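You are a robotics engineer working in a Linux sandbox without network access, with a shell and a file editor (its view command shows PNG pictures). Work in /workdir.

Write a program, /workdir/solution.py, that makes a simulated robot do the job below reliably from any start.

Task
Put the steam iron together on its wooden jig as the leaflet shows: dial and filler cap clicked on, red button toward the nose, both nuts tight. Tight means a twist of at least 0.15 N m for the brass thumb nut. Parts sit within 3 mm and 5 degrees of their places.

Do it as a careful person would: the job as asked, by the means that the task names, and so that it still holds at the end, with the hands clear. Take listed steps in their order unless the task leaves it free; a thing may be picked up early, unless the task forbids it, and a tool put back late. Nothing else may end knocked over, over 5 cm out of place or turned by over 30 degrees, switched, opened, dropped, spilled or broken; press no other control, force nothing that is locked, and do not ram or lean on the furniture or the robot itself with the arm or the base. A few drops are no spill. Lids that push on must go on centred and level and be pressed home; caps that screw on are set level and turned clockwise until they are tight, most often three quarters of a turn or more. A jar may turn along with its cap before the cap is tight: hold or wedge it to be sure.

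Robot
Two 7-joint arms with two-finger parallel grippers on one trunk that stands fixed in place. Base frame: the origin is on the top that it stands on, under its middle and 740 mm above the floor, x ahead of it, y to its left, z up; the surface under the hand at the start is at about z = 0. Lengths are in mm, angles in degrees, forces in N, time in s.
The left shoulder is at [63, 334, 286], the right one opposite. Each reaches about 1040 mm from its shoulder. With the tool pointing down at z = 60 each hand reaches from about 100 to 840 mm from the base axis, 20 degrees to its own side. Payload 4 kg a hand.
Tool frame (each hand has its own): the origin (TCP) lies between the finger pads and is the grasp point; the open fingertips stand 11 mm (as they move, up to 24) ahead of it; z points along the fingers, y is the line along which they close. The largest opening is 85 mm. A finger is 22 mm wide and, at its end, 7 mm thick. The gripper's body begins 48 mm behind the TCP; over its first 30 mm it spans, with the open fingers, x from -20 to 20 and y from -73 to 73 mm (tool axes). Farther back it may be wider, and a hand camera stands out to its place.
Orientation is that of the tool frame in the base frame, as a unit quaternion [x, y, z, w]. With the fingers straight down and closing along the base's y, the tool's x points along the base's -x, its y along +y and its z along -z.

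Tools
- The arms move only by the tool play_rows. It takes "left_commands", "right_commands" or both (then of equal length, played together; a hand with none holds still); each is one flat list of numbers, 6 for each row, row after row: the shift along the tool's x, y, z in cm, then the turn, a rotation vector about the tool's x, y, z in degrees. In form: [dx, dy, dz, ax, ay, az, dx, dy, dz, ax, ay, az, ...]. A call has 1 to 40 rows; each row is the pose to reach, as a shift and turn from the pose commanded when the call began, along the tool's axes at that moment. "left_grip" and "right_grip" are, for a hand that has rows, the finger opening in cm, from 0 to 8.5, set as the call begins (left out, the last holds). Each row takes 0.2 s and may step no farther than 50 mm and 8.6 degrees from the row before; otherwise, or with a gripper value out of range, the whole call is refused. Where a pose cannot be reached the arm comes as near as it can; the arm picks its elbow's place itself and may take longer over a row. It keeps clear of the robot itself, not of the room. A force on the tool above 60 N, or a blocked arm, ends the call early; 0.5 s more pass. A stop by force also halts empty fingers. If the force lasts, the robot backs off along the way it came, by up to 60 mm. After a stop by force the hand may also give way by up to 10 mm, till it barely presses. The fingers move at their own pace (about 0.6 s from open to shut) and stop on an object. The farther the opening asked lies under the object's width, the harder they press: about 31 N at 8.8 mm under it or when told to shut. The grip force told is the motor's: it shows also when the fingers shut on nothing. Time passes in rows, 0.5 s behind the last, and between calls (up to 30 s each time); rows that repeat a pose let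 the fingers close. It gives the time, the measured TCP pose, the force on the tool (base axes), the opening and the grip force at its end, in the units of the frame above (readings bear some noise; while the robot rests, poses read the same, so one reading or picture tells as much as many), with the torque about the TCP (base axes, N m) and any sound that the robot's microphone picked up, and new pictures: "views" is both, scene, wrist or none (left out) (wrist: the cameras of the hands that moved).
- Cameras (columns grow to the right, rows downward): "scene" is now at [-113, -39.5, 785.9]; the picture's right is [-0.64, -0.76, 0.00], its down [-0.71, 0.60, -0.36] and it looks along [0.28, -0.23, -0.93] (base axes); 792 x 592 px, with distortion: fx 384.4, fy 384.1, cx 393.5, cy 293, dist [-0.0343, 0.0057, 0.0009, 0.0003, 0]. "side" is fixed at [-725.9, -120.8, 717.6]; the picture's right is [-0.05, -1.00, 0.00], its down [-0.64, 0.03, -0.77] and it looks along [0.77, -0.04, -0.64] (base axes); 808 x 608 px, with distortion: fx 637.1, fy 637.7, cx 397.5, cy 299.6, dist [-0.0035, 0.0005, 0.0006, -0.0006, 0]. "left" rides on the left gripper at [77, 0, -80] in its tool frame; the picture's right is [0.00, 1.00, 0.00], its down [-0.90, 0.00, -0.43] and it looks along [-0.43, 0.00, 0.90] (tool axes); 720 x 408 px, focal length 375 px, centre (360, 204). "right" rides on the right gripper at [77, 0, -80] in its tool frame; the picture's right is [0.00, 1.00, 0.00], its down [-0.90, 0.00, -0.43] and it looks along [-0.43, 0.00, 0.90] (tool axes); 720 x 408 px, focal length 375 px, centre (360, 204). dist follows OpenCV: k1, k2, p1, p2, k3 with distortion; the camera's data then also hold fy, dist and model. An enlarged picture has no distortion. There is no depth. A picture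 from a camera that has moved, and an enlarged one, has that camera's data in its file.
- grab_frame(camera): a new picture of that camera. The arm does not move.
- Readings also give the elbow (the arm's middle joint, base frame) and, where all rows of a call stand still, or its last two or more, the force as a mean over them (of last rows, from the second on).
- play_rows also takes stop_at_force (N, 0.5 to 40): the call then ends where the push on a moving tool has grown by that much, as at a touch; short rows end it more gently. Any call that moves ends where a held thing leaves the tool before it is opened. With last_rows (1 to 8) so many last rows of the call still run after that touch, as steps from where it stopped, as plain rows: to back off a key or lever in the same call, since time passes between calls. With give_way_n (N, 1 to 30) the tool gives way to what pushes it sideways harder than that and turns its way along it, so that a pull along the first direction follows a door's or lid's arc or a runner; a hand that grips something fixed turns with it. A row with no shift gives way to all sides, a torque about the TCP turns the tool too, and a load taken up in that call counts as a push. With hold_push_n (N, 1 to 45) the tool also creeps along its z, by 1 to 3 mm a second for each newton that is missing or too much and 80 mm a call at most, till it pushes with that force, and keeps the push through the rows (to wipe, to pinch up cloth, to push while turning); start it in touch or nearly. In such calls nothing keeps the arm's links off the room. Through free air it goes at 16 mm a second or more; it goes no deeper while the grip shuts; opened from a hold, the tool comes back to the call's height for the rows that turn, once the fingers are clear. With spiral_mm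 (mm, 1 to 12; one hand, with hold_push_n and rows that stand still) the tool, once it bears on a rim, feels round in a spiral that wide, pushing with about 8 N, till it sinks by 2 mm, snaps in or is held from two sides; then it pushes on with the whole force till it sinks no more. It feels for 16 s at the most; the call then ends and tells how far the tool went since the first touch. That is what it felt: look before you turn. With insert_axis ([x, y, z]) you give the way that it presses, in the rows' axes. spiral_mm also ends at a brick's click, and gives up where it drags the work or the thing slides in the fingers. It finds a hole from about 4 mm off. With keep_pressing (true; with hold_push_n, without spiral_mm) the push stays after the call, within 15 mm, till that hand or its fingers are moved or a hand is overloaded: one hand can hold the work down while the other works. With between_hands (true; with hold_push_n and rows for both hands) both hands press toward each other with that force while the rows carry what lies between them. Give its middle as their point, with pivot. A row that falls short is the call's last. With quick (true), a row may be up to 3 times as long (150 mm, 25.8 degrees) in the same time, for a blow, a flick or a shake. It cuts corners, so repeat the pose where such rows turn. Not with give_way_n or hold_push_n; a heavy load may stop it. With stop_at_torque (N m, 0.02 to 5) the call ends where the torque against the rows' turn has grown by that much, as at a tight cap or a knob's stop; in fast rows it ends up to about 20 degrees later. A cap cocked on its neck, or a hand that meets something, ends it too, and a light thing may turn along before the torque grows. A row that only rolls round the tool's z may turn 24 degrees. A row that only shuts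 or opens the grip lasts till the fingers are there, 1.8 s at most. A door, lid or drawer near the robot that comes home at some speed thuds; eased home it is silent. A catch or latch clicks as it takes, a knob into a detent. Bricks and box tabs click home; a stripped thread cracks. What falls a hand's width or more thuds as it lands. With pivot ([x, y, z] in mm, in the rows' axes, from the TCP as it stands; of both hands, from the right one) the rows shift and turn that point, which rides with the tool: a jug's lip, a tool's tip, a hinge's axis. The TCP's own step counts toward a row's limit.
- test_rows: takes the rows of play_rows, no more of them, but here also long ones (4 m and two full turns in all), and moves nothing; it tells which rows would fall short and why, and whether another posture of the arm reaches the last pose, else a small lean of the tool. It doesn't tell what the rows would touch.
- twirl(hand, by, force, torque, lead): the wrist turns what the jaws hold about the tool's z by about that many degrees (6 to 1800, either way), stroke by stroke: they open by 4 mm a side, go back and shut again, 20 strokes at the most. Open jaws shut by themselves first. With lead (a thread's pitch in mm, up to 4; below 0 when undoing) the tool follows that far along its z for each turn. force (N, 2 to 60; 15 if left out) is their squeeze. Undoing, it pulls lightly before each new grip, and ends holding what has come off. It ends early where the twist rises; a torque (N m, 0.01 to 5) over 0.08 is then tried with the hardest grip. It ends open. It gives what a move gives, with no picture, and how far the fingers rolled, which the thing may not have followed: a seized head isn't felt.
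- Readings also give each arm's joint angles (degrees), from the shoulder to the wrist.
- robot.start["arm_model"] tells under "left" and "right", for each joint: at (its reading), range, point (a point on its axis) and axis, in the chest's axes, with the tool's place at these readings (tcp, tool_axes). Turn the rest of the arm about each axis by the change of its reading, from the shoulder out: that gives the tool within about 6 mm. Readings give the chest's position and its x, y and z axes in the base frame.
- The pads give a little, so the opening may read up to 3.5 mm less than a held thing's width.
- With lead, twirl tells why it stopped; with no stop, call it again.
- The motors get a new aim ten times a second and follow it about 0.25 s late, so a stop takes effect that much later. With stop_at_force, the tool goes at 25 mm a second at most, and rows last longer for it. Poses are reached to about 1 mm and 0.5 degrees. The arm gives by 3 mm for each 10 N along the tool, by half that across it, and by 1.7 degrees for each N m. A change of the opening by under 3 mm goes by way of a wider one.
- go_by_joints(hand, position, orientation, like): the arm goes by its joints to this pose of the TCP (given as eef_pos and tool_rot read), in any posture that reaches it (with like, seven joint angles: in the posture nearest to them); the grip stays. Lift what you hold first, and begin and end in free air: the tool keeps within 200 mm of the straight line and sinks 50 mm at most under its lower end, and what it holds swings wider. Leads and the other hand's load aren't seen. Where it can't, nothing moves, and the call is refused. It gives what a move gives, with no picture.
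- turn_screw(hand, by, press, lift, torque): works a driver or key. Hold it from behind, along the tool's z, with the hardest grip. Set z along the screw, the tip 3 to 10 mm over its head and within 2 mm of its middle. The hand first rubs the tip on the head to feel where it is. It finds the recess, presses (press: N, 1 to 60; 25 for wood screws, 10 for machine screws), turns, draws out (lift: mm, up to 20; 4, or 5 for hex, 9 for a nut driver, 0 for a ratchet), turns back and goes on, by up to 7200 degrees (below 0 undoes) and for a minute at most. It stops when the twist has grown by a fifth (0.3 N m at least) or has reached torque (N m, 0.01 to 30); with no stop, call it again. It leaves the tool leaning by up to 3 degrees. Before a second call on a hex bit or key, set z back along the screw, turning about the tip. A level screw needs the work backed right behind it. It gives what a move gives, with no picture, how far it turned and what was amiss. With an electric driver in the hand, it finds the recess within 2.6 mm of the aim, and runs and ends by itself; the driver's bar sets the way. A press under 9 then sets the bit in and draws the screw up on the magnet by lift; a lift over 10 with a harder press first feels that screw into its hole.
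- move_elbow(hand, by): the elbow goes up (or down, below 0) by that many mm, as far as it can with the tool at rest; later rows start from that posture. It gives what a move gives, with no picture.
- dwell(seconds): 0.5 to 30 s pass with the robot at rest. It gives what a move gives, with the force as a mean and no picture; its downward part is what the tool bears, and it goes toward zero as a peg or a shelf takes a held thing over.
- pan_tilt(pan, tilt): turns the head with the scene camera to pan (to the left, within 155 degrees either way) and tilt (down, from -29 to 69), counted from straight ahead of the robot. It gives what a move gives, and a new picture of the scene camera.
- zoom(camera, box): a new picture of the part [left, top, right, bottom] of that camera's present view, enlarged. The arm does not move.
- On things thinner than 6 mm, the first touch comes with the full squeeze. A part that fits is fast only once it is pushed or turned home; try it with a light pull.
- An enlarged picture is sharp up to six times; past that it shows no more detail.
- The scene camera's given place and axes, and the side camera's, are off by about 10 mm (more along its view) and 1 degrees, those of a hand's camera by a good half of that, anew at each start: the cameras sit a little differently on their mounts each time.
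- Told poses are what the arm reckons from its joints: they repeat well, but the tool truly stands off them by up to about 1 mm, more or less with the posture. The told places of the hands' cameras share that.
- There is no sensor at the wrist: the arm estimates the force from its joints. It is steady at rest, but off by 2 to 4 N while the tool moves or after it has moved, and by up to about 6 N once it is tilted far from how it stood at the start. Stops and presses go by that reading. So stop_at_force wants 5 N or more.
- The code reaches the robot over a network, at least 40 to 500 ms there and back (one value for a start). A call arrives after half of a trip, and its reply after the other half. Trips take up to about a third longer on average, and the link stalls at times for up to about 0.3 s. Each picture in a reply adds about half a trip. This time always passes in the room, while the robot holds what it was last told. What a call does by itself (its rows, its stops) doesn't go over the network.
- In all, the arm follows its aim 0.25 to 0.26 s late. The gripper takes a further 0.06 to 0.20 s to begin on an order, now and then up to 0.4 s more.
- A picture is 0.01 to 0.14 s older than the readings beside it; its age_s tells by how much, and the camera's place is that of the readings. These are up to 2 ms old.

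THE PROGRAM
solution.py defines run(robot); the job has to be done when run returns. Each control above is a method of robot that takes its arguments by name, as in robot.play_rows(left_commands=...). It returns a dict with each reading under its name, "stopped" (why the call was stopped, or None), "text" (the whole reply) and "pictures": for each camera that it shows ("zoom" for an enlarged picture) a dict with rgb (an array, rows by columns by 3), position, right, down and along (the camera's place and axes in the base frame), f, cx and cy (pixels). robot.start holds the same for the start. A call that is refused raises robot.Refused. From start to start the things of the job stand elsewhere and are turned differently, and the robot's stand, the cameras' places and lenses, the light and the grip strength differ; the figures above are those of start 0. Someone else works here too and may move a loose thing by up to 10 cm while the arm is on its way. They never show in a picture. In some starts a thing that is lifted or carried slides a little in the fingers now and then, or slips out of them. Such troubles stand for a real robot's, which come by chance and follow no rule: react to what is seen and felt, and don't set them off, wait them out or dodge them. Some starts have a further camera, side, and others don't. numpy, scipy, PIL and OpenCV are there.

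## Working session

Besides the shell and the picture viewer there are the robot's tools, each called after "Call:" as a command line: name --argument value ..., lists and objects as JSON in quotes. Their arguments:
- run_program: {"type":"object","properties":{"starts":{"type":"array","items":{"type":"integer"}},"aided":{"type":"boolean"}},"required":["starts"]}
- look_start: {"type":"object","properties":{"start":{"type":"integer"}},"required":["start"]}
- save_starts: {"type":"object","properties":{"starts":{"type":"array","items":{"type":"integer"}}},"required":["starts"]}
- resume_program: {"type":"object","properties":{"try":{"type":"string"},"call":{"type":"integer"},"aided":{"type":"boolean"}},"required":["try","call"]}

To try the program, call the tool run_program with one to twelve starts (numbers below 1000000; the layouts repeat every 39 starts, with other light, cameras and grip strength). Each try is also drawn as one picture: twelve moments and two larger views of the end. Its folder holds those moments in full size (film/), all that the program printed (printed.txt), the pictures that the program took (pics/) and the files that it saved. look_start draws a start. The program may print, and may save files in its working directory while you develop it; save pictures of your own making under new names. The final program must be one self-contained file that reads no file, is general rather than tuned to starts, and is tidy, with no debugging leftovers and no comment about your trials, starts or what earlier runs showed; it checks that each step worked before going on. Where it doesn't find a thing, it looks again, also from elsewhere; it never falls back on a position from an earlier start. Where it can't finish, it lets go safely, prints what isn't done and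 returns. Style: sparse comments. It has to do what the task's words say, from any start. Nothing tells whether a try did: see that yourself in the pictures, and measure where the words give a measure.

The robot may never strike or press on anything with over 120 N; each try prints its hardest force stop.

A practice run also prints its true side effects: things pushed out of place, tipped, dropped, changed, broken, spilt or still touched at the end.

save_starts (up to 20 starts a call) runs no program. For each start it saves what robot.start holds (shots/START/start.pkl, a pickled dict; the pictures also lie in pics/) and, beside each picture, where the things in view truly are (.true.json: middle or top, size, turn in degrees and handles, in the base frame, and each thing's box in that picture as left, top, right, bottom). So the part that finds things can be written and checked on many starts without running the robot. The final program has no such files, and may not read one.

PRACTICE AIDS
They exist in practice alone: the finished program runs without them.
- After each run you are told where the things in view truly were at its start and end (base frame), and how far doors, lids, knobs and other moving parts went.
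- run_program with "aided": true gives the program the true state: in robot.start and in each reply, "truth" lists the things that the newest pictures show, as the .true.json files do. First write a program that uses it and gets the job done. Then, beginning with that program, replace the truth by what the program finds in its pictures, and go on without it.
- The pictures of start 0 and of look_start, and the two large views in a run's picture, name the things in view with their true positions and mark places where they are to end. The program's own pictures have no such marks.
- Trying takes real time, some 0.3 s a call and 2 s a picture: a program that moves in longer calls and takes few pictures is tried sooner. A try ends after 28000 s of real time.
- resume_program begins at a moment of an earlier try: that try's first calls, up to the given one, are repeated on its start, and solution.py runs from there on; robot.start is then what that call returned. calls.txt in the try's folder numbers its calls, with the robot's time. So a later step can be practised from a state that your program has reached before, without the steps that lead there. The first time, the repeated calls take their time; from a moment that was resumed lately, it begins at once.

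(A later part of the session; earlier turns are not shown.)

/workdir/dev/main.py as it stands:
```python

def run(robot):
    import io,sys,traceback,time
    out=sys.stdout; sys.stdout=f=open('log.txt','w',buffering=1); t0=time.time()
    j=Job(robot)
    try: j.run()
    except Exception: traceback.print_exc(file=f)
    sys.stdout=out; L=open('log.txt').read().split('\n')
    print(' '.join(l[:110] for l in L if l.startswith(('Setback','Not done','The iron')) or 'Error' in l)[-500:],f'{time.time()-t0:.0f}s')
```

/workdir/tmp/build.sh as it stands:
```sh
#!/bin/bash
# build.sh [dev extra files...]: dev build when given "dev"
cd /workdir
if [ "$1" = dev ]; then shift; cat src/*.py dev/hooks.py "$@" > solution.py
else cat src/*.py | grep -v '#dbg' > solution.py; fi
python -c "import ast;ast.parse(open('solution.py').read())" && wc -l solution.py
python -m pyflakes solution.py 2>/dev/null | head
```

Call:
run_program --starts '[100,101,102,103,104,105,106,107,108,109,110,111]'

```text
start 100: the program ran to its end; ended at 1237 s after 519 calls; force stops 0; side effects: none; picture: runs/032_start100/film.png
truly, at the start (base frame, mm): sole plate middle [195.0, 177.0, 67.0], turned -171.0 degrees; cream heat shield middle [180.0, -527.0, 9.0], turned 134.0 degrees; green water tank middle [337.0, 50.0, 19.0], turned 0.0 degrees; grey handle middle [413.0, -444.0, 33.0], turned -59.0 degrees; black heat dial middle [156.0, -134.0, 8.0], turned 162.0 degrees; yellow filler cap middle [528.0, -373.0, 8.0], turned -1.0 degrees; brass thumb nut middle [383.0, 126.0, 7.0], turned 165.0 degrees; brass thumb nut middle [96.0, -158.0, 7.0], turned -172.0 degrees; leaflet middle [603.0, -77.0, 133.0], turned -81.0 degrees
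truly, at the end (base frame, mm): sole plate middle [310.0, -160.0, 79.0], turned -90.0 degrees; cream heat shield middle [310.0, -160.0, 27.0], turned -90.0 degrees; green water tank middle [310.0, -159.0, 54.0], turned -90.0 degrees; grey handle middle [310.0, -131.0, 97.0], turned -90.0 degrees; black heat dial middle [310.0, -132.0, 72.0], turned -166.0 degrees; yellow filler cap middle [310.0, -232.0, 72.0], turned 22.0 degrees; brass thumb nut middle [311.0, -70.0, 136.0], turned 121.0 degrees; brass thumb nut middle [310.0, -195.0, 136.0], turned 98.0 degrees
Setback: the cap has slid off the pads.
The iron is put together.

start 101: the program ran to its end; ended at 1388 s after 466 calls; force stops 0; side effects: none; picture: runs/032_start101/film.png
truly, at the start (base frame, mm): sole plate middle [234.0, -177.0, 67.0], turned -91.0 degrees; cream heat shield middle [808.0, -176.0, 9.0], turned 77.0 degrees; green water tank middle [257.0, 48.0, 19.0], turned 178.0 degrees; grey handle middle [889.0, 28.0, 33.0], turned 2.0 degrees; black heat dial middle [549.0, 93.0, 8.0], turned -133.0 degrees; yellow filler cap middle [463.0, -187.0, 8.0], turned 40.0 degrees; brass thumb nut middle [657.0, 112.0, 7.0], turned -98.0 degrees; brass thumb nut middle [707.0, 103.0, 7.0], turned -3.0 degrees; leaflet middle [651.0, 311.0, 133.0], turned 1.0 degrees
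truly, at the end (base frame, mm): sole plate middle [611.0, -40.0, 79.0], turned 0.0 degrees; cream heat shield middle [610.0, -40.0, 27.0], turned 0.0 degrees; green water tank middle [610.0, -40.0, 54.0], turned 0.0 degrees; grey handle middle [582.0, -39.0, 97.0], turned 0.0 degrees; black heat dial middle [583.0, -40.0, 72.0], turned -143.0 degrees; yellow filler cap middle [683.0, -41.0, 72.0], turned -60.0 degrees; brass thumb nut middle [646.0, -40.0, 136.0], turned 139.0 degrees; brass thumb nut middle [521.0, -39.0, 136.0], turned -93.0 degrees
Setback: the fingers did not shut on the nut as they should.
The iron is put together.

start 102: the program ran to its end; ended at 1142 s after 415 calls; force stops 0; side effects: none; picture: runs/032_start102/film.png
truly, at the start (base frame, mm): sole plate middle [317.0, -226.0, 67.0], turned -34.0 degrees; cream heat shield middle [818.0, -238.0, 9.0], turned 30.0 degrees; green water tank middle [228.0, 84.0, 19.0], turned -9.0 degrees; grey handle middle [792.0, -26.0, 33.0], turned 5.0 degrees; black heat dial middle [396.0, 120.0, 8.0], turned -164.0 degrees; yellow filler cap middle [753.0, 69.0, 8.0], turned 51.0 degrees; brass thumb nut middle [539.0, -202.0, 7.0], turned -92.0 degrees; brass thumb nut middle [459.0, 142.0, 7.0], turned 107.0 degrees; leaflet middle [572.0, 314.0, 133.0], turned -3.0 degrees
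truly, at the end (base frame, mm): sole plate middle [511.0, -40.0, 79.0], turned 0.0 degrees; cream heat shield middle [511.0, -40.0, 27.0], turned 0.0 degrees; green water tank middle [509.0, -41.0, 54.0], turned 0.0 degrees; grey handle middle [482.0, -40.0, 97.0], turned 0.0 degrees; black heat dial middle [482.0, -41.0, 72.0], turned -164.0 degrees; yellow filler cap middle [582.0, -40.0, 72.0], turned 71.0 degrees; brass thumb nut middle [546.0, -40.0, 136.0], turned -170.0 degrees; brass thumb nut middle [421.0, -40.0, 136.0], turned 4.0 degrees
The iron is put together.

start 103: the program ran to its end; ended at 1294 s after 453 calls; force stops 0; side effects: none; picture: runs/032_start103/film.png
truly, at the start (base frame, mm): sole plate middle [113.0, 623.0, 67.0], turned 84.0 degrees; cream heat shield middle [202.0, -67.0, 9.0], turned 54.0 degrees; green water tank middle [317.0, 481.0, 19.0], turned 18.0 degrees; grey handle middle [368.0, -16.0, 33.0], turned 93.0 degrees; black heat dial middle [480.0, 293.0, 8.0], turned -33.0 degrees; yellow filler cap middle [497.0, 503.0, 8.0], turned -106.0 degrees; brass thumb nut middle [470.0, 221.0, 7.0], turned 118.0 degrees; brass thumb nut middle [474.0, 2.0, 7.0], turned -81.0 degrees; leaflet middle [646.0, 178.0, 133.0], turned -95.0 degrees
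truly, at the end (base frame, mm): sole plate middle [310.0, 240.0, 79.0], turned -90.0 degrees; cream heat shield middle [310.0, 239.0, 27.0], turned -90.0 degrees; green water tank middle [310.0, 240.0, 54.0], turned -90.0 degrees; grey handle middle [310.0, 269.0, 97.0], turned -90.0 degrees; black heat dial middle [310.0, 267.0, 72.0], turned -89.0 degrees; yellow filler cap middle [309.0, 167.0, 72.0], turned -127.0 degrees; brass thumb nut middle [310.0, 330.0, 136.0], turned 16.0 degrees; brass thumb nut middle [310.0, 205.0, 136.0], turned -114.0 degrees
The iron is put together.

start 104: the program ran to its end; ended at 1160 s after 419 calls; force stops 0; side effects: none; picture: runs/032_start104/film.png
truly, at the start (base frame, mm): sole plate middle [284.0, -177.0, 67.0], turned -3.0 degrees; cream heat shield middle [719.0, -248.0, 9.0], turned -178.0 degrees; green water tank middle [206.0, 61.0, 19.0], turned 51.0 degrees; grey handle middle [919.0, 45.0, 33.0], turned 39.0 degrees; black heat dial middle [613.0, 141.0, 8.0], turned 81.0 degrees; yellow filler cap middle [485.0, 99.0, 8.0], turned -151.0 degrees; brass thumb nut middle [719.0, 120.0, 7.0], turned -104.0 degrees; brass thumb nut middle [434.0, 97.0, 7.0], turned -149.0 degrees; leaflet middle [640.0, 305.0, 133.0], turned -6.0 degrees
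truly, at the end (base frame, mm): sole plate middle [611.0, -40.0, 79.0], turned -1.0 degrees; cream heat shield middle [611.0, -40.0, 27.0], turned 0.0 degrees; green water tank middle [610.0, -40.0, 54.0], turned 0.0 degrees; grey handle middle [582.0, -40.0, 97.0], turned -1.0 degrees; black heat dial middle [583.0, -40.0, 72.0], turned 93.0 degrees; yellow filler cap middle [683.0, -41.0, 72.0], turned -141.0 degrees; brass thumb nut middle [646.0, -40.0, 136.0], turned -171.0 degrees; brass thumb nut middle [521.0, -39.0, 136.0], turned 175.0 degrees
The iron is put together.

start 105: the program ran to its end; ended at 1124 s after 443 calls; force stops 0; side effects: none; picture: runs/032_start105/film.png
truly, at the start (base frame, mm): sole plate middle [258.0, 364.0, 67.0], turned -139.0 degrees; cream heat shield middle [265.0, -444.0, 9.0], turned 139.0 degrees; green water tank middle [485.0, 173.0, 19.0], turned -86.0 degrees; grey handle middle [455.0, -142.0, 33.0], turned -106.0 degrees; black heat dial middle [326.0, 180.0, 8.0], turned 124.0 degrees; yellow filler cap middle [148.0, 138.0, 8.0], turned -83.0 degrees; brass thumb nut middle [542.0, -355.0, 7.0], turned 66.0 degrees; brass thumb nut middle [170.0, 9.0, 7.0], turned -51.0 degrees; leaflet middle [645.0, -19.0, 133.0], turned -87.0 degrees
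truly, at the end (base frame, mm): sole plate middle [310.0, -59.0, 79.0], turned -90.0 degrees; cream heat shield middle [309.0, -60.0, 27.0], turned -90.0 degrees; green water tank middle [309.0, -59.0, 54.0], turned -90.0 degrees; grey handle middle [309.0, -31.0, 97.0], turned -90.0 degrees; black heat dial middle [309.0, -32.0, 72.0], turned 94.0 degrees; yellow filler cap middle [309.0, -132.0, 72.0], turned -162.0 degrees; brass thumb nut middle [310.0, -94.0, 136.0], turned 1.0 degrees; brass thumb nut middle [309.0, 31.0, 136.0], turned -138.0 degrees
The iron is put together.

start 106: the program ran to its end; ended at 1181 s after 419 calls; force stops 0; side effects: none; picture: runs/032_start106/film.png
truly, at the start (base frame, mm): sole plate middle [189.0, 173.0, 67.0], turned 163.0 degrees; cream heat shield middle [210.0, -635.0, 9.0], turned -91.0 degrees; green water tank middle [448.0, 123.0, 19.0], turned 110.0 degrees; grey handle middle [479.0, -583.0, 33.0], turned -177.0 degrees; black heat dial middle [471.0, -490.0, 8.0], turned 55.0 degrees; yellow filler cap middle [473.0, -239.0, 8.0], turned 4.0 degrees; brass thumb nut middle [451.0, -358.0, 7.0], turned 75.0 degrees; brass thumb nut middle [517.0, -341.0, 7.0], turned -46.0 degrees; leaflet middle [663.0, -252.0, 133.0], turned -86.0 degrees
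truly, at the end (base frame, mm): sole plate middle [311.0, -260.0, 79.0], turned -90.0 degrees; cream heat shield middle [311.0, -260.0, 27.0], turned -90.0 degrees; green water tank middle [311.0, -259.0, 54.0], turned -90.0 degrees; grey handle middle [311.0, -231.0, 97.0], turned -90.0 degrees; black heat dial middle [311.0, -232.0, 72.0], turned 105.0 degrees; yellow filler cap middle [311.0, -332.0, 72.0], turned -25.0 degrees; brass thumb nut middle [310.0, -170.0, 136.0], turned 90.0 degrees; brass thumb nut middle [311.0, -295.0, 136.0], turned -82.0 degrees
The iron is put together.

start 107: the program ran to its end; ended at 1261 s after 496 calls; force stops 0; side effects: none; picture: runs/032_start107/film.png
truly, at the start (base frame, mm): sole plate middle [169.0, 71.0, 67.0], turned 82.0 degrees; cream heat shield middle [231.0, -540.0, 9.0], turned -84.0 degrees; green water tank middle [369.0, 149.0, 19.0], turned 89.0 degrees; grey handle middle [423.0, -481.0, 33.0], turned -126.0 degrees; black heat dial middle [459.0, -209.0, 8.0], turned 92.0 degrees; yellow filler cap middle [306.0, -338.0, 8.0], turned -145.0 degrees; brass thumb nut middle [384.0, -370.0, 7.0], turned 10.0 degrees; brass thumb nut middle [138.0, -190.0, 7.0], turned 0.0 degrees; leaflet middle [636.0, -183.0, 133.0], turned -91.0 degrees
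truly, at the end (base frame, mm): sole plate middle [310.0, -160.0, 79.0], turned -91.0 degrees; cream heat shield middle [310.0, -160.0, 27.0], turned -91.0 degrees; green water tank middle [310.0, -160.0, 54.0], turned -91.0 degrees; grey handle middle [310.0, -131.0, 97.0], turned -91.0 degrees; black heat dial middle [310.0, -133.0, 72.0], turned 114.0 degrees; yellow filler cap middle [309.0, -233.0, 72.0], turned -134.0 degrees; brass thumb nut middle [311.0, -70.0, 136.0], turned 27.0 degrees; brass thumb nut middle [310.0, -195.0, 136.0], turned -80.0 degrees
Setback: the fingers did not shut on the shield as they should.
Setback: the tank has left the fingers.
Setback: the right arm was stopped: stopped (right hand): the held thing left the tool; the commanded pose is now the measured one.
The iron is put together.

start 108: the program ran to its end; ended at 1313 s after 585 calls; force stops 0; side effects: none; picture: runs/032_start108/film.png
truly, at the start (base frame, mm): sole plate middle [247.0, -211.0, 67.0], turned -123.0 degrees; cream heat shield middle [933.0, -101.0, 9.0], turned 111.0 degrees; green water tank middle [350.0, 103.0, 19.0], turned 2.0 degrees; grey handle middle [944.0, 141.0, 33.0], turned -28.0 degrees; black heat dial middle [441.0, -193.0, 8.0], turned 78.0 degrees; yellow filler cap middle [417.0, -62.0, 8.0], turned 165.0 degrees; brass thumb nut middle [746.0, 104.0, 7.0], turned -16.0 degrees; brass thumb nut middle [690.0, 155.0, 7.0], turned 143.0 degrees; leaflet middle [532.0, 308.0, 133.0], turned 5.0 degrees
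truly, at the end (base frame, mm): sole plate middle [611.0, -40.0, 79.0], turned -1.0 degrees; cream heat shield middle [611.0, -40.0, 27.0], turned -1.0 degrees; green water tank middle [609.0, -40.0, 54.0], turned -1.0 degrees; grey handle middle [581.0, -40.0, 97.0], turned -1.0 degrees; black heat dial middle [582.0, -40.0, 72.0], turned 2.0 degrees; yellow filler cap middle [682.0, -42.0, 72.0], turned -150.0 degrees; brass thumb nut middle [646.0, -41.0, 136.0], turned -107.0 degrees; brass thumb nut middle [521.0, -39.0, 136.0], turned 86.0 degrees; leaflet middle [532.0, 308.0, 133.0], turned 5.0 degrees
Setback: the shield has left the fingers.
Setback: the left arm was stopped: stopped (left hand): the held thing left the tool; the commanded pose is now the measured one.
Setback: the dial does not sit in the fingers as it should.
Setback: the dial does not sit in the fingers as it should.
The iron is put together.

start 109: the program ran to its end; ended at 1181 s after 420 calls; force stops 0; side effects: none; picture: runs/032_start109/film.png
truly, at the start (base frame, mm): sole plate middle [280.0, -187.0, 67.0], turned 164.0 degrees; cream heat shield middle [942.0, -182.0, 9.0], turned 55.0 degrees; green water tank middle [315.0, 263.0, 19.0], turned 58.0 degrees; grey handle middle [743.0, 53.0, 33.0], turned -65.0 degrees; black heat dial middle [544.0, 108.0, 8.0], turned 162.0 degrees; yellow filler cap middle [658.0, -196.0, 8.0], turned -155.0 degrees; brass thumb nut middle [420.0, 32.0, 7.0], turned 113.0 degrees; brass thumb nut middle [451.0, 114.0, 7.0], turned -4.0 degrees; leaflet middle [662.0, 288.0, 133.0], turned -6.0 degrees
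truly, at the end (base frame, mm): sole plate middle [611.0, -40.0, 79.0], turned -1.0 degrees; cream heat shield middle [611.0, -40.0, 27.0], turned -1.0 degrees; green water tank middle [610.0, -40.0, 54.0], turned 0.0 degrees; grey handle middle [582.0, -40.0, 97.0], turned -1.0 degrees; black heat dial middle [583.0, -40.0, 72.0], turned 152.0 degrees; yellow filler cap middle [683.0, -40.0, 72.0], turned -142.0 degrees; brass thumb nut middle [521.0, -39.0, 136.0], turned 36.0 degrees; brass thumb nut middle [646.0, -40.0, 136.0], turned -130.0 degrees
The iron is put together.

start 110: the program ran to its end; ended at 1917 s after 599 calls; force stops 0; side effects: none; picture: runs/032_start110/film.png
truly, at the start (base frame, mm): sole plate middle [236.0, 71.0, 67.0], turned -100.0 degrees; cream heat shield middle [122.0, -560.0, 9.0], turned -99.0 degrees; green water tank middle [390.0, 95.0, 19.0], turned 97.0 degrees; grey handle middle [396.0, -536.0, 33.0], turned 50.0 degrees; black heat dial middle [522.0, 13.0, 8.0], turned 108.0 degrees; yellow filler cap middle [444.0, -155.0, 8.0], turned 133.0 degrees; brass thumb nut middle [479.0, -399.0, 7.0], turned -89.0 degrees; brass thumb nut middle [465.0, -249.0, 7.0], turned 54.0 degrees; leaflet middle [651.0, -256.0, 133.0], turned -84.0 degrees
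truly, at the end (base frame, mm): sole plate middle [310.0, -262.0, 79.0], turned -90.0 degrees; cream heat shield middle [310.0, -262.0, 27.0], turned -90.0 degrees; green water tank middle [310.0, -261.0, 54.0], turned -90.0 degrees; grey handle middle [310.0, -233.0, 97.0], turned -90.0 degrees; black heat dial middle [310.0, -234.0, 72.0], turned 80.0 degrees; yellow filler cap middle [311.0, -334.0, 72.0], turned -57.0 degrees; brass thumb nut middle [310.0, -172.0, 136.0], turned -67.0 degrees; brass thumb nut middle [310.0, -297.0, 136.0], turned 174.0 degrees
Setback: the right arm was stopped: stopped (right hand): the held thing left the tool; the commanded pose is now the measured one.
Setback: the nut 2 spins freely and has to be turned over.
Setback: the nut has left the fingers.
The iron is put together.

start 111: the program ran to its end; ended at 1259 s after 519 calls; force stops 0; side effects: none; picture: runs/032_start111/film.png
truly, at the start (base frame, mm): sole plate middle [278.0, -171.0, 67.0], turned 14.0 degrees; cream heat shield middle [892.0, -187.0, 9.0], turned 167.0 degrees; green water tank middle [464.0, 131.0, 19.0], turned -8.0 degrees; grey handle middle [914.0, 24.0, 33.0], turned 93.0 degrees; black heat dial middle [283.0, 190.0, 8.0], turned 111.0 degrees; yellow filler cap middle [737.0, 165.0, 8.0], turned -136.0 degrees; brass thumb nut middle [676.0, 101.0, 7.0], turned 103.0 degrees; brass thumb nut middle [622.0, 91.0, 7.0], turned 0.0 degrees; leaflet middle [611.0, 315.0, 133.0], turned 0.0 degrees
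truly, at the end (base frame, mm): sole plate middle [611.0, -40.0, 79.0], turned 0.0 degrees; cream heat shield middle [611.0, -40.0, 27.0], turned 0.0 degrees; green water tank middle [611.0, -40.0, 54.0], turned -1.0 degrees; grey handle middle [581.0, -39.0, 97.0], turned 0.0 degrees; black heat dial middle [584.0, -40.0, 72.0], turned 90.0 degrees; yellow filler cap middle [684.0, -41.0, 72.0], turned -46.0 degrees; brass thumb nut middle [521.0, -40.0, 136.0], turned 49.0 degrees; brass thumb nut middle [646.0, -40.0, 136.0], turned -66.0 degrees
Setback: the shield does not sit in the fingers as it should.
The iron is put together.
```

```bash
cd /workdir && ls runs/032_start110/film | tr '\n' ' ' && python - <<'EOF'
import cv2,numpy as np
tiles=[]
for s in range(100,112):
    im=cv2.imread(f'runs/032_start{s}/film.png')
    t=cv2.resize(im[600:],(800,250),interpolation=cv2.INTER_AREA)
    cv2.putText(t,str(s),(4,20),0,0.7,(0,255,255),2); tiles.append(t)
cv2.imwrite('tmp/m.png',np.vstack([np.hstack(tiles[i:i+2]) for i in range(0,12,2)]))
# true end positions: plate, shield, tank, handle, dial, cap, heel nut, nose nut; then the iron's turn
E={100:([310,-160],[310,-160],[310,-159],[310,-131],[310,-132],[310,-232],[311,-70],[310,-195],-90),
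101:([611,-40],[610,-40],[610,-40],[582,-39],[583,-40],[683,-41],[521,-39],[646,-40],0),
102:([511,-40],[511,-40],[509,-41],[482,-40],[482,-41],[582,-40],[421,-40],[546,-40],0),
103:([310,240],[310,239],[310,240],[310,269],[310,267],[309,167],[310,330],[310,205],-90),
104:([611,-40],[611,-40],[610,-40],[582,-40],[583,-40],[683,-41],[521,-39],[646,-40],0),
105:([310,-59],[309,-60],[309,-59],[309,-31],[309,-32],[309,-132],[309,31],[310,-94],-90),
106:([311,-260],[311,-260],[311,-259],[311,-231],[311,-232],[311,-332],[310,-170],[311,-295],-90),
107:([310,-160],[310,-160],[310,-160],[310,-131],[310,-133],[309,-233],[311,-70],[310,-195],-90),
108:([611,-40],[611,-40],[609,-40],[581,-40],[582,-40],[682,-42],[521,-39],[646,-41],0),
109:([611,-40],[611,-40],[610,-40],[582,-40],[583,-40],[683,-40],[521,-39],[646,-40],0),
110:([310,-262],[310,-262],[310,-261],[310,-233],[310,-234],[311,-334],[310,-172],[310,-297],-90),
111:([611,-40],[611,-40],[611,-40],[581,-39],[584,-40],[684,-41],[521,-40],[646,-40],0)}
along=np.array([0,0,-1,-28.5,-28,72,-90,35])
for s,e in E.items():
    P=np.array(e[:8],float); a=np.radians(e[8]); d=np.array([np.cos(a),np.sin(a)])
    jig=np.round((P[0]-[10,60 if a==0 else 40])/100)*100+[10,60 if a==0 else 40]
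    print(s,'worst vs plate',np.linalg.norm(P-P[0]-along[:,None]*d,axis=1).max().round(1),'vs round-number jig',jig,np.linalg.norm(P-jig-along[:,None]*d,axis=1).max().round(1))
EOF
```

```text
00_0s.png 01_37s.png 02_96s.png 03_151s.png 04_236s.png 05_377s.png 06_589s.png 07_822s.png 08_964s.png 09_1242s.png 10_1620s.png 11_1917s.png 100 worst vs plate 1.0 vs round-number jig [ 310. -160.] 1.0
101 worst vs plate 1.1 vs round-number jig [610. -40.] 1.4
102 worst vs plate 1.4 vs round-number jig [510. -40.] 1.0
103 worst vs plate 1.4 vs round-number jig [310. 240.] 1.4
104 worst vs plate 1.0 vs round-number jig [610. -40.] 1.4
105 worst vs plate 1.4 vs round-number jig [310. -60.] 1.4
106 worst vs plate 1.0 vs round-number jig [ 310. -260.] 1.1
107 worst vs plate 1.4 vs round-number jig [ 310. -160.] 1.4
108 worst vs plate 2.2 vs round-number jig [610. -40.] 2.0
109 worst vs plate 1.0 vs round-number jig [610. -40.] 1.4
110 worst vs plate 1.0 vs round-number jig [ 310. -260.] 2.2
111 worst vs plate 1.8 vs round-number jig [610. -40.] 2.2
```

View /workdir/tmp/m.png

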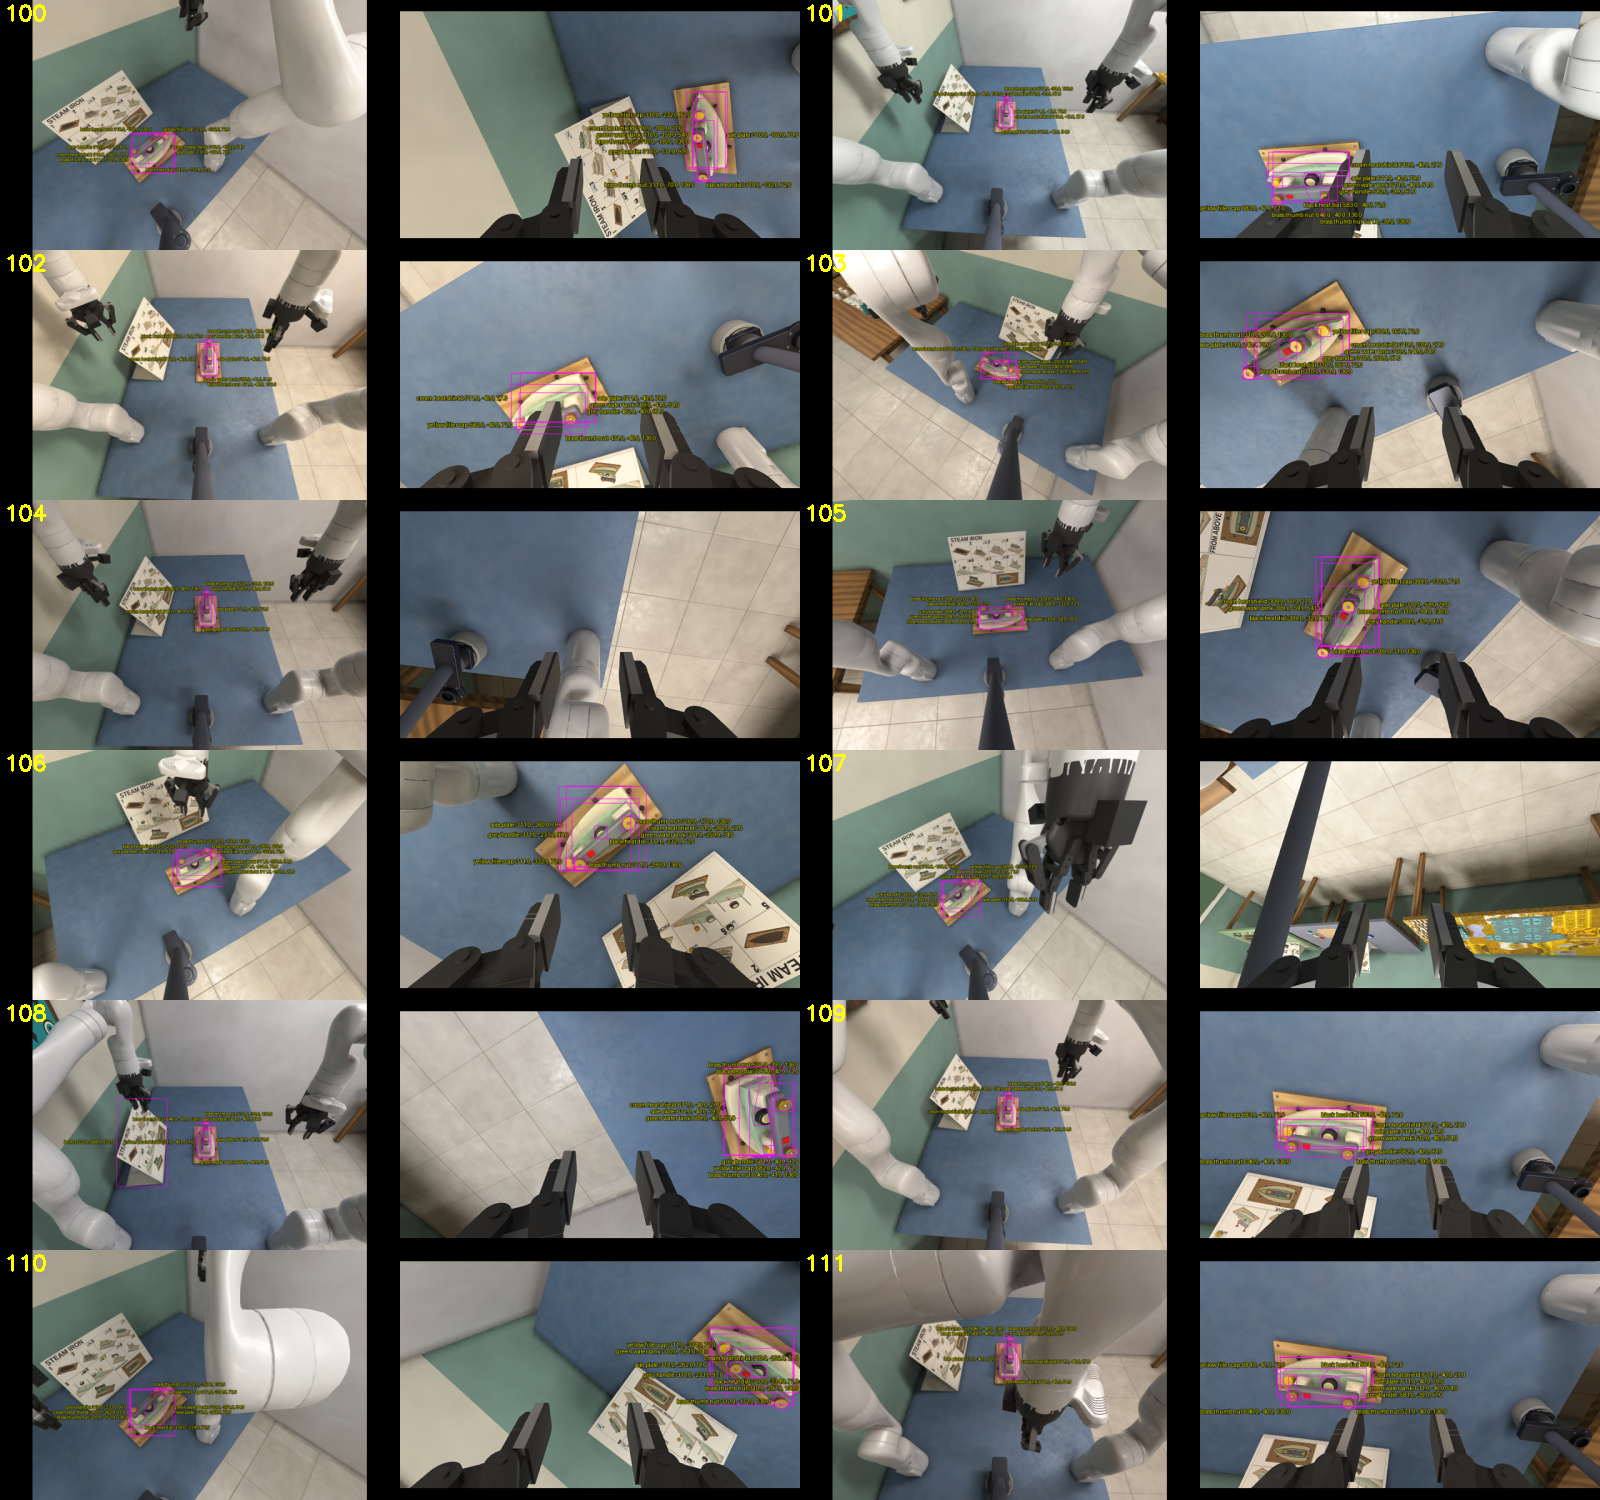

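```bash
cd /workdir && tmp/build.sh dev dev/main.py
```

```text
2238 solution.py
```

Call:
run_program --starts '[100,108,111,112,113,114,115,116,117,118,119,120]' --aided true

```text
start 100: the program ran to its end; ended at 1262 s after 534 calls; force stops 0; side effects: none; picture: runs/033_start100/film.png
truly, at the start (base frame, mm): sole plate middle [195.0, 177.0, 67.0], turned -171.0 degrees; cream heat shield middle [180.0, -527.0, 9.0], turned 134.0 degrees; green water tank middle [337.0, 50.0, 19.0], turned 0.0 degrees; grey handle middle [413.0, -444.0, 33.0], turned -59.0 degrees; black heat dial middle [156.0, -134.0, 8.0], turned 162.0 degrees; yellow filler cap middle [528.0, -373.0, 8.0], turned -1.0 degrees; brass thumb nut middle [383.0, 126.0, 7.0], turned 165.0 degrees; brass thumb nut middle [96.0, -158.0, 7.0], turned -172.0 degrees; leaflet middle [603.0, -77.0, 133.0], turned -81.0 degrees
truly, at the end (base frame, mm): sole plate middle [309.0, -161.0, 79.0], turned -90.0 degrees; cream heat shield middle [310.0, -161.0, 27.0], turned -90.0 degrees; green water tank middle [309.0, -160.0, 54.0], turned -90.0 degrees; grey handle middle [309.0, -132.0, 97.0], turned -90.0 degrees; black heat dial middle [309.0, -133.0, 72.0], turned -168.0 degrees; yellow filler cap middle [309.0, -233.0, 72.0], turned 50.0 degrees; brass thumb nut middle [309.0, -71.0, 136.0], turned 130.0 degrees; brass thumb nut middle [310.0, -196.0, 136.0], turned 99.0 degrees
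Setback: the right arm was stopped: stopped in row 8 (right hand): the held thing left the tool; the commanded Setback: the left arm was stopped: stopped in row 1 (left hand): the held thing left the tool; the commanded p Setback: the left arm was stopped: stopped in row 2 (left hand): the held thing left the tool; the commanded p The iron is put together. 1356s

start 108: the program ran to its end; ended at 1216 s after 520 calls; force stops 0; side effects: none; picture: runs/033_start108/film.png
truly, at the start (base frame, mm): sole plate middle [247.0, -211.0, 67.0], turned -123.0 degrees; cream heat shield middle [933.0, -101.0, 9.0], turned 111.0 degrees; green water tank middle [350.0, 103.0, 19.0], turned 2.0 degrees; grey handle middle [944.0, 141.0, 33.0], turned -28.0 degrees; black heat dial middle [441.0, -193.0, 8.0], turned 78.0 degrees; yellow filler cap middle [417.0, -62.0, 8.0], turned 165.0 degrees; brass thumb nut middle [746.0, 104.0, 7.0], turned -16.0 degrees; brass thumb nut middle [690.0, 155.0, 7.0], turned 143.0 degrees; leaflet middle [532.0, 308.0, 133.0], turned 5.0 degrees
truly, at the end (base frame, mm): sole plate middle [610.0, -40.0, 79.0], turned 0.0 degrees; cream heat shield middle [610.0, -41.0, 27.0], turned 0.0 degrees; green water tank middle [609.0, -41.0, 54.0], turned 0.0 degrees; grey handle middle [581.0, -41.0, 97.0], turned 0.0 degrees; black heat dial middle [582.0, -41.0, 72.0], turned 111.0 degrees; yellow filler cap middle [682.0, -41.0, 72.0], turned 164.0 degrees; brass thumb nut middle [645.0, -40.0, 136.0], turned -103.0 degrees; brass thumb nut middle [520.0, -40.0, 136.0], turned 63.0 degrees; leaflet middle [532.0, 308.0, 133.0], turned 5.0 degrees
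Setback: the dial does not sit in the fingers as it should. Setback: the dial does not sit in the fingers as it should. The iron is put together. 1302s

start 111: the program ran to its end; ended at 1822 s after 851 calls; force stops 0; side effects: none; picture: runs/033_start111/film.png
truly, at the start (base frame, mm): sole plate middle [278.0, -171.0, 67.0], turned 14.0 degrees; cream heat shield middle [892.0, -187.0, 9.0], turned 167.0 degrees; green water tank middle [464.0, 131.0, 19.0], turned -8.0 degrees; grey handle middle [914.0, 24.0, 33.0], turned 93.0 degrees; black heat dial middle [283.0, 190.0, 8.0], turned 111.0 degrees; yellow filler cap middle [737.0, 165.0, 8.0], turned -136.0 degrees; brass thumb nut middle [676.0, 101.0, 7.0], turned 103.0 degrees; brass thumb nut middle [622.0, 91.0, 7.0], turned 0.0 degrees; leaflet middle [611.0, 315.0, 133.0], turned 0.0 degrees
truly, at the end (base frame, mm): sole plate middle [610.0, -41.0, 79.0], turned 0.0 degrees; cream heat shield middle [610.0, -40.0, 27.0], turned 0.0 degrees; green water tank middle [609.0, -41.0, 55.0], turned 0.0 degrees; grey handle middle [768.0, 108.0, 37.0], turned 96.0 degrees; black heat dial middle [582.0, -41.0, 72.0], turned 90.0 degrees; yellow filler cap middle [682.0, -42.0, 72.0], turned -56.0 degrees; brass thumb nut middle [676.0, 101.0, 7.0], turned 103.0 degrees; brass thumb nut middle [622.0, 91.0, 7.0], turned 0.0 degrees; leaflet middle [611.0, 315.0, 133.0], turned 0.0 degrees
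Setback: the handle is out of reach. Setback: the handle is out of reach. Setback: the handle is out of reach. Setback: the handle is out of reach. Setback: the handle could not be approached. Setback: the handle is out of reach. Setback: the handle could not be approached. Setback: the handle is out of reach. Setback: the handle is out of reach. Setback: the handle is out of reach. Not done: handle, nut 1, nut 2, setting the iron square on its jig. 1825s

start 112: the program ran to its end; ended at 1078 s after 419 calls; force stops 0; side effects: none; picture: runs/033_start112/film.png
truly, at the start (base frame, mm): sole plate middle [197.0, 12.0, 67.0], turned 16.0 degrees; cream heat shield middle [219.0, -505.0, 9.0], turned 178.0 degrees; green water tank middle [430.0, 113.0, 19.0], turned 98.0 degrees; grey handle middle [516.0, -596.0, 33.0], turned 121.0 degrees; black heat dial middle [490.0, -211.0, 8.0], turned 122.0 degrees; yellow filler cap middle [441.0, -136.0, 8.0], turned 76.0 degrees; brass thumb nut middle [404.0, -493.0, 7.0], turned -154.0 degrees; brass thumb nut middle [477.0, -351.0, 7.0], turned -134.0 degrees; leaflet middle [655.0, -255.0, 133.0], turned -85.0 degrees
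truly, at the end (base frame, mm): sole plate middle [309.0, -260.0, 79.0], turned -90.0 degrees; cream heat shield middle [310.0, -259.0, 27.0], turned -90.0 degrees; green water tank middle [309.0, -259.0, 54.0], turned -90.0 degrees; grey handle middle [309.0, -230.0, 97.0], turned -91.0 degrees; black heat dial middle [309.0, -232.0, 72.0], turned 102.0 degrees; yellow filler cap middle [308.0, -332.0, 72.0], turned -94.0 degrees; brass thumb nut middle [309.0, -295.0, 136.0], turned 112.0 degrees; brass thumb nut middle [310.0, -170.0, 136.0], turned -173.0 degrees
The iron is put together. 1183s

start 113: the program ran to its end; ended at 1102 s after 450 calls; force stops 0; side effects: none; picture: runs/033_start113/film.png
truly, at the start (base frame, mm): sole plate middle [287.0, -207.0, 67.0], turned -14.0 degrees; cream heat shield middle [818.0, -122.0, 9.0], turned -16.0 degrees; green water tank middle [182.0, 13.0, 19.0], turned -163.0 degrees; grey handle middle [792.0, 85.0, 33.0], turned -59.0 degrees; black heat dial middle [683.0, 144.0, 8.0], turned -49.0 degrees; yellow filler cap middle [684.0, 68.0, 8.0], turned 107.0 degrees; brass thumb nut middle [268.0, 125.0, 7.0], turned 73.0 degrees; brass thumb nut middle [542.0, -220.0, 7.0], turned 83.0 degrees; leaflet middle [455.0, 306.0, 133.0], turned -2.0 degrees
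truly, at the end (base frame, mm): sole plate middle [510.0, -39.0, 79.0], turned 0.0 degrees; cream heat shield middle [510.0, -40.0, 27.0], turned 0.0 degrees; green water tank middle [509.0, -40.0, 54.0], turned 0.0 degrees; grey handle middle [481.0, -40.0, 97.0], turned 0.0 degrees; black heat dial middle [482.0, -40.0, 72.0], turned -89.0 degrees; yellow filler cap middle [582.0, -40.0, 72.0], turned 103.0 degrees; brass thumb nut middle [545.0, -39.0, 136.0], turned -83.0 degrees; brass thumb nut middle [420.0, -39.0, 136.0], turned 56.0 degrees; leaflet middle [455.0, 306.0, 133.0], turned -2.0 degrees
Setback: the tank has left the fingers. The iron is put together. 1246s

start 114: the program ran to its end; ended at 1724 s after 570 calls; force stops 0; side effects: none; picture: runs/033_start114/film.png
truly, at the start (base frame, mm): sole plate middle [110.0, -170.0, 67.0], turned -17.0 degrees; cream heat shield middle [792.0, -143.0, 9.0], turned 0.0 degrees; green water tank middle [197.0, 12.0, 19.0], turned 24.0 degrees; grey handle middle [832.0, 33.0, 33.0], turned 138.0 degrees; black heat dial middle [652.0, 88.0, 8.0], turned 162.0 degrees; yellow filler cap middle [523.0, 152.0, 8.0], turned -155.0 degrees; brass thumb nut middle [304.0, 193.0, 7.0], turned -105.0 degrees; brass thumb nut middle [554.0, 91.0, 7.0], turned -113.0 degrees; leaflet middle [576.0, 303.0, 133.0], turned -3.0 degrees
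truly, at the end (base frame, mm): sole plate middle [510.0, -40.0, 79.0], turned -1.0 degrees; cream heat shield middle [511.0, -40.0, 27.0], turned 0.0 degrees; green water tank middle [510.0, -41.0, 54.0], turned -1.0 degrees; grey handle middle [481.0, -40.0, 97.0], turned -1.0 degrees; black heat dial middle [483.0, -40.0, 72.0], turned 120.0 degrees; yellow filler cap middle [583.0, -42.0, 72.0], turned -86.0 degrees; brass thumb nut middle [545.0, -41.0, 136.0], turned 124.0 degrees; brass thumb nut middle [420.0, -39.0, 136.0], turned 144.0 degrees
Setback: the right arm was stopped: stopped in row 8 (right hand): the held thing left the tool; the commanded Setback: the handle has left the fingers. Setback: the left arm was stopped: stopped in row 7 (left hand): the held thing left the tool; the commanded p The iron is put together. 1865s

start 115: the program ran to its end; ended at 1174 s after 468 calls; force stops 0; side effects: none; picture: runs/033_start115/film.png
truly, at the start (base frame, mm): sole plate middle [147.0, 593.0, 67.0], turned 100.0 degrees; cream heat shield middle [190.0, -187.0, 9.0], turned -9.0 degrees; green water tank middle [382.0, 483.0, 19.0], turned -27.0 degrees; grey handle middle [462.0, -67.0, 33.0], turned 76.0 degrees; black heat dial middle [439.0, 87.0, 8.0], turned -47.0 degrees; yellow filler cap middle [189.0, 364.0, 8.0], turned -7.0 degrees; brass thumb nut middle [439.0, 227.0, 7.0], turned 103.0 degrees; brass thumb nut middle [436.0, 148.0, 7.0], turned -7.0 degrees; leaflet middle [664.0, 166.0, 133.0], turned -92.0 degrees
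truly, at the end (base frame, mm): sole plate middle [310.0, 140.0, 79.0], turned -91.0 degrees; cream heat shield middle [310.0, 140.0, 27.0], turned -91.0 degrees; green water tank middle [310.0, 141.0, 54.0], turned -91.0 degrees; grey handle middle [310.0, 170.0, 97.0], turned -91.0 degrees; black heat dial middle [310.0, 168.0, 72.0], turned -38.0 degrees; yellow filler cap middle [309.0, 68.0, 72.0], turned -7.0 degrees; brass thumb nut middle [311.0, 230.0, 136.0], turned 33.0 degrees; brass thumb nut middle [309.0, 105.0, 136.0], turned -71.0 degrees
Setback: the right arm was stopped: stopped in row 8 (right hand): the held thing left the tool; the commanded The iron is put together. 1310s

start 116: the program ran to its end; ended at 1051 s after 395 calls; force stops 0; side effects: none; picture: runs/033_start116/film.png
truly, at the start (base frame, mm): sole plate middle [209.0, 215.0, 67.0], turned 82.0 degrees; cream heat shield middle [267.0, -492.0, 9.0], turned -146.0 degrees; green water tank middle [390.0, 238.0, 19.0], turned 101.0 degrees; grey handle middle [76.0, -214.0, 33.0], turned -8.0 degrees; black heat dial middle [126.0, -66.0, 8.0], turned -83.0 degrees; yellow filler cap middle [387.0, -267.0, 8.0], turned -91.0 degrees; brass thumb nut middle [376.0, -130.0, 7.0], turned 32.0 degrees; brass thumb nut middle [394.0, 33.0, 7.0], turned 136.0 degrees; leaflet middle [614.0, 17.0, 133.0], turned -88.0 degrees
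truly, at the end (base frame, mm): sole plate middle [260.0, -111.0, 79.0], turned -91.0 degrees; cream heat shield middle [260.0, -111.0, 27.0], turned -90.0 degrees; green water tank middle [260.0, -111.0, 54.0], turned -91.0 degrees; grey handle middle [260.0, -82.0, 97.0], turned -90.0 degrees; black heat dial middle [260.0, -84.0, 72.0], turned -94.0 degrees; yellow filler cap middle [259.0, -184.0, 72.0], turned -62.0 degrees; brass thumb nut middle [260.0, -146.0, 136.0], turned -58.0 degrees; brass thumb nut middle [261.0, -21.0, 136.0], turned 76.0 degrees
The iron is put together. 1164s

start 117: the program ran to its end; ended at 1179 s after 467 calls; force stops 0; side effects: none; picture: runs/033_start117/film.png
truly, at the start (base frame, mm): sole plate middle [201.0, 117.0, 67.0], turned -127.0 degrees; cream heat shield middle [-256.0, -225.0, 9.0], turned -117.0 degrees; green water tank middle [364.0, -66.0, 19.0], turned -140.0 degrees; grey handle middle [-79.0, -405.0, 33.0], turned 76.0 degrees; black heat dial middle [220.0, -70.0, 8.0], turned 144.0 degrees; yellow filler cap middle [195.0, -203.0, 8.0], turned -171.0 degrees; brass thumb nut middle [139.0, -318.0, 7.0], turned 46.0 degrees; brass thumb nut middle [136.0, -251.0, 7.0], turned 11.0 degrees; leaflet middle [202.0, -446.0, 133.0], turned -135.0 degrees
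truly, at the end (base frame, mm): sole plate middle [0.0, -155.0, 79.0], turned -136.0 degrees; cream heat shield middle [-1.0, -155.0, 27.0], turned -136.0 degrees; green water tank middle [1.0, -155.0, 54.0], turned -136.0 degrees; grey handle middle [22.0, -135.0, 97.0], turned -136.0 degrees; black heat dial middle [20.0, -136.0, 72.0], turned 118.0 degrees; yellow filler cap middle [-52.0, -206.0, 73.0], turned 163.0 degrees; brass thumb nut middle [-25.0, -180.0, 136.0], turned -33.0 degrees; brass thumb nut middle [65.0, -93.0, 136.0], turned -95.0 degrees
The iron is put together. 1344s

start 118: the program ran to its end; ended at 1229 s after 504 calls; force stops 0; side effects: none; picture: runs/033_start118/film.png
truly, at the start (base frame, mm): sole plate middle [245.0, -146.0, 67.0], turned -92.0 degrees; cream heat shield middle [862.0, -208.0, 9.0], turned 174.0 degrees; green water tank middle [278.0, 40.0, 19.0], turned 1.0 degrees; grey handle middle [896.0, 156.0, 33.0], turned 135.0 degrees; black heat dial middle [604.0, 104.0, 8.0], turned 14.0 degrees; yellow filler cap middle [655.0, -128.0, 8.0], turned -176.0 degrees; brass thumb nut middle [386.0, 138.0, 7.0], turned -43.0 degrees; brass thumb nut middle [421.0, 58.0, 7.0], turned 89.0 degrees; leaflet middle [536.0, 284.0, 133.0], turned -1.0 degrees
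truly, at the end (base frame, mm): sole plate middle [610.0, -40.0, 79.0], turned -1.0 degrees; cream heat shield middle [610.0, -41.0, 27.0], turned -1.0 degrees; green water tank middle [610.0, -41.0, 54.0], turned 0.0 degrees; grey handle middle [582.0, -41.0, 97.0], turned 0.0 degrees; black heat dial middle [583.0, -41.0, 72.0], turned 14.0 degrees; yellow filler cap middle [683.0, -41.0, 72.0], turned -127.0 degrees; brass thumb nut middle [520.0, -39.0, 136.0], turned -116.0 degrees; brass thumb nut middle [645.0, -41.0, 136.0], turned 15.0 degrees
Setback: the right arm was stopped: stopped in row 8 (right hand): the held thing left the tool; the commanded The iron is put together. 1351s

start 119: the program ran to its end; ended at 1111 s after 425 calls; force stops 0; side effects: none; picture: runs/033_start119/film.png
truly, at the start (base frame, mm): sole plate middle [185.0, 71.0, 67.0], turned 75.0 degrees; cream heat shield middle [226.0, -460.0, 9.0], turned -169.0 degrees; green water tank middle [379.0, 78.0, 19.0], turned -94.0 degrees; grey handle middle [444.0, -585.0, 33.0], turned 3.0 degrees; black heat dial middle [456.0, -353.0, 8.0], turned 20.0 degrees; yellow filler cap middle [600.0, 125.0, 8.0], turned 68.0 degrees; brass thumb nut middle [455.0, -162.0, 7.0], turned 22.0 degrees; brass thumb nut middle [182.0, -325.0, 7.0], turned 165.0 degrees; leaflet middle [614.0, -235.0, 133.0], turned -90.0 degrees
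truly, at the end (base frame, mm): sole plate middle [310.0, -210.0, 79.0], turned -91.0 degrees; cream heat shield middle [310.0, -210.0, 27.0], turned -91.0 degrees; green water tank middle [310.0, -209.0, 54.0], turned -91.0 degrees; grey handle middle [310.0, -181.0, 97.0], turned -91.0 degrees; black heat dial middle [310.0, -182.0, 72.0], turned 90.0 degrees; yellow filler cap middle [309.0, -282.0, 72.0], turned -23.0 degrees; brass thumb nut middle [311.0, -120.0, 136.0], turned -3.0 degrees; brass thumb nut middle [310.0, -245.0, 136.0], turned 94.0 degrees
The iron is put together. 1202s

start 120: the program ran to its end; ended at 1236 s after 467 calls; force stops 0; side effects: none; picture: runs/033_start120/film.png
truly, at the start (base frame, mm): sole plate middle [121.0, 630.0, 67.0], turned 34.0 degrees; cream heat shield middle [232.0, -58.0, 9.0], turned -176.0 degrees; green water tank middle [402.0, 534.0, 19.0], turned -99.0 degrees; grey handle middle [435.0, -16.0, 33.0], turned -68.0 degrees; black heat dial middle [525.0, 499.0, 8.0], turned 149.0 degrees; yellow filler cap middle [320.0, 453.0, 8.0], turned 172.0 degrees; brass thumb nut middle [310.0, 547.0, 7.0], turned 35.0 degrees; brass thumb nut middle [178.0, 255.0, 7.0], turned -98.0 degrees; leaflet middle [608.0, 173.0, 133.0], turned -87.0 degrees
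truly, at the end (base frame, mm): sole plate middle [310.0, 240.0, 79.0], turned -91.0 degrees; cream heat shield middle [310.0, 240.0, 27.0], turned -91.0 degrees; green water tank middle [310.0, 241.0, 54.0], turned -90.0 degrees; grey handle middle [310.0, 269.0, 97.0], turned -90.0 degrees; black heat dial middle [310.0, 268.0, 72.0], turned 138.0 degrees; yellow filler cap middle [310.0, 168.0, 72.0], turned 172.0 degrees; brass thumb nut middle [311.0, 330.0, 136.0], turned -115.0 degrees; brass thumb nut middle [310.0, 205.0, 136.0], turned 170.0 degrees
Setback: the nut has left the fingers. The iron is put together. 1342s
```

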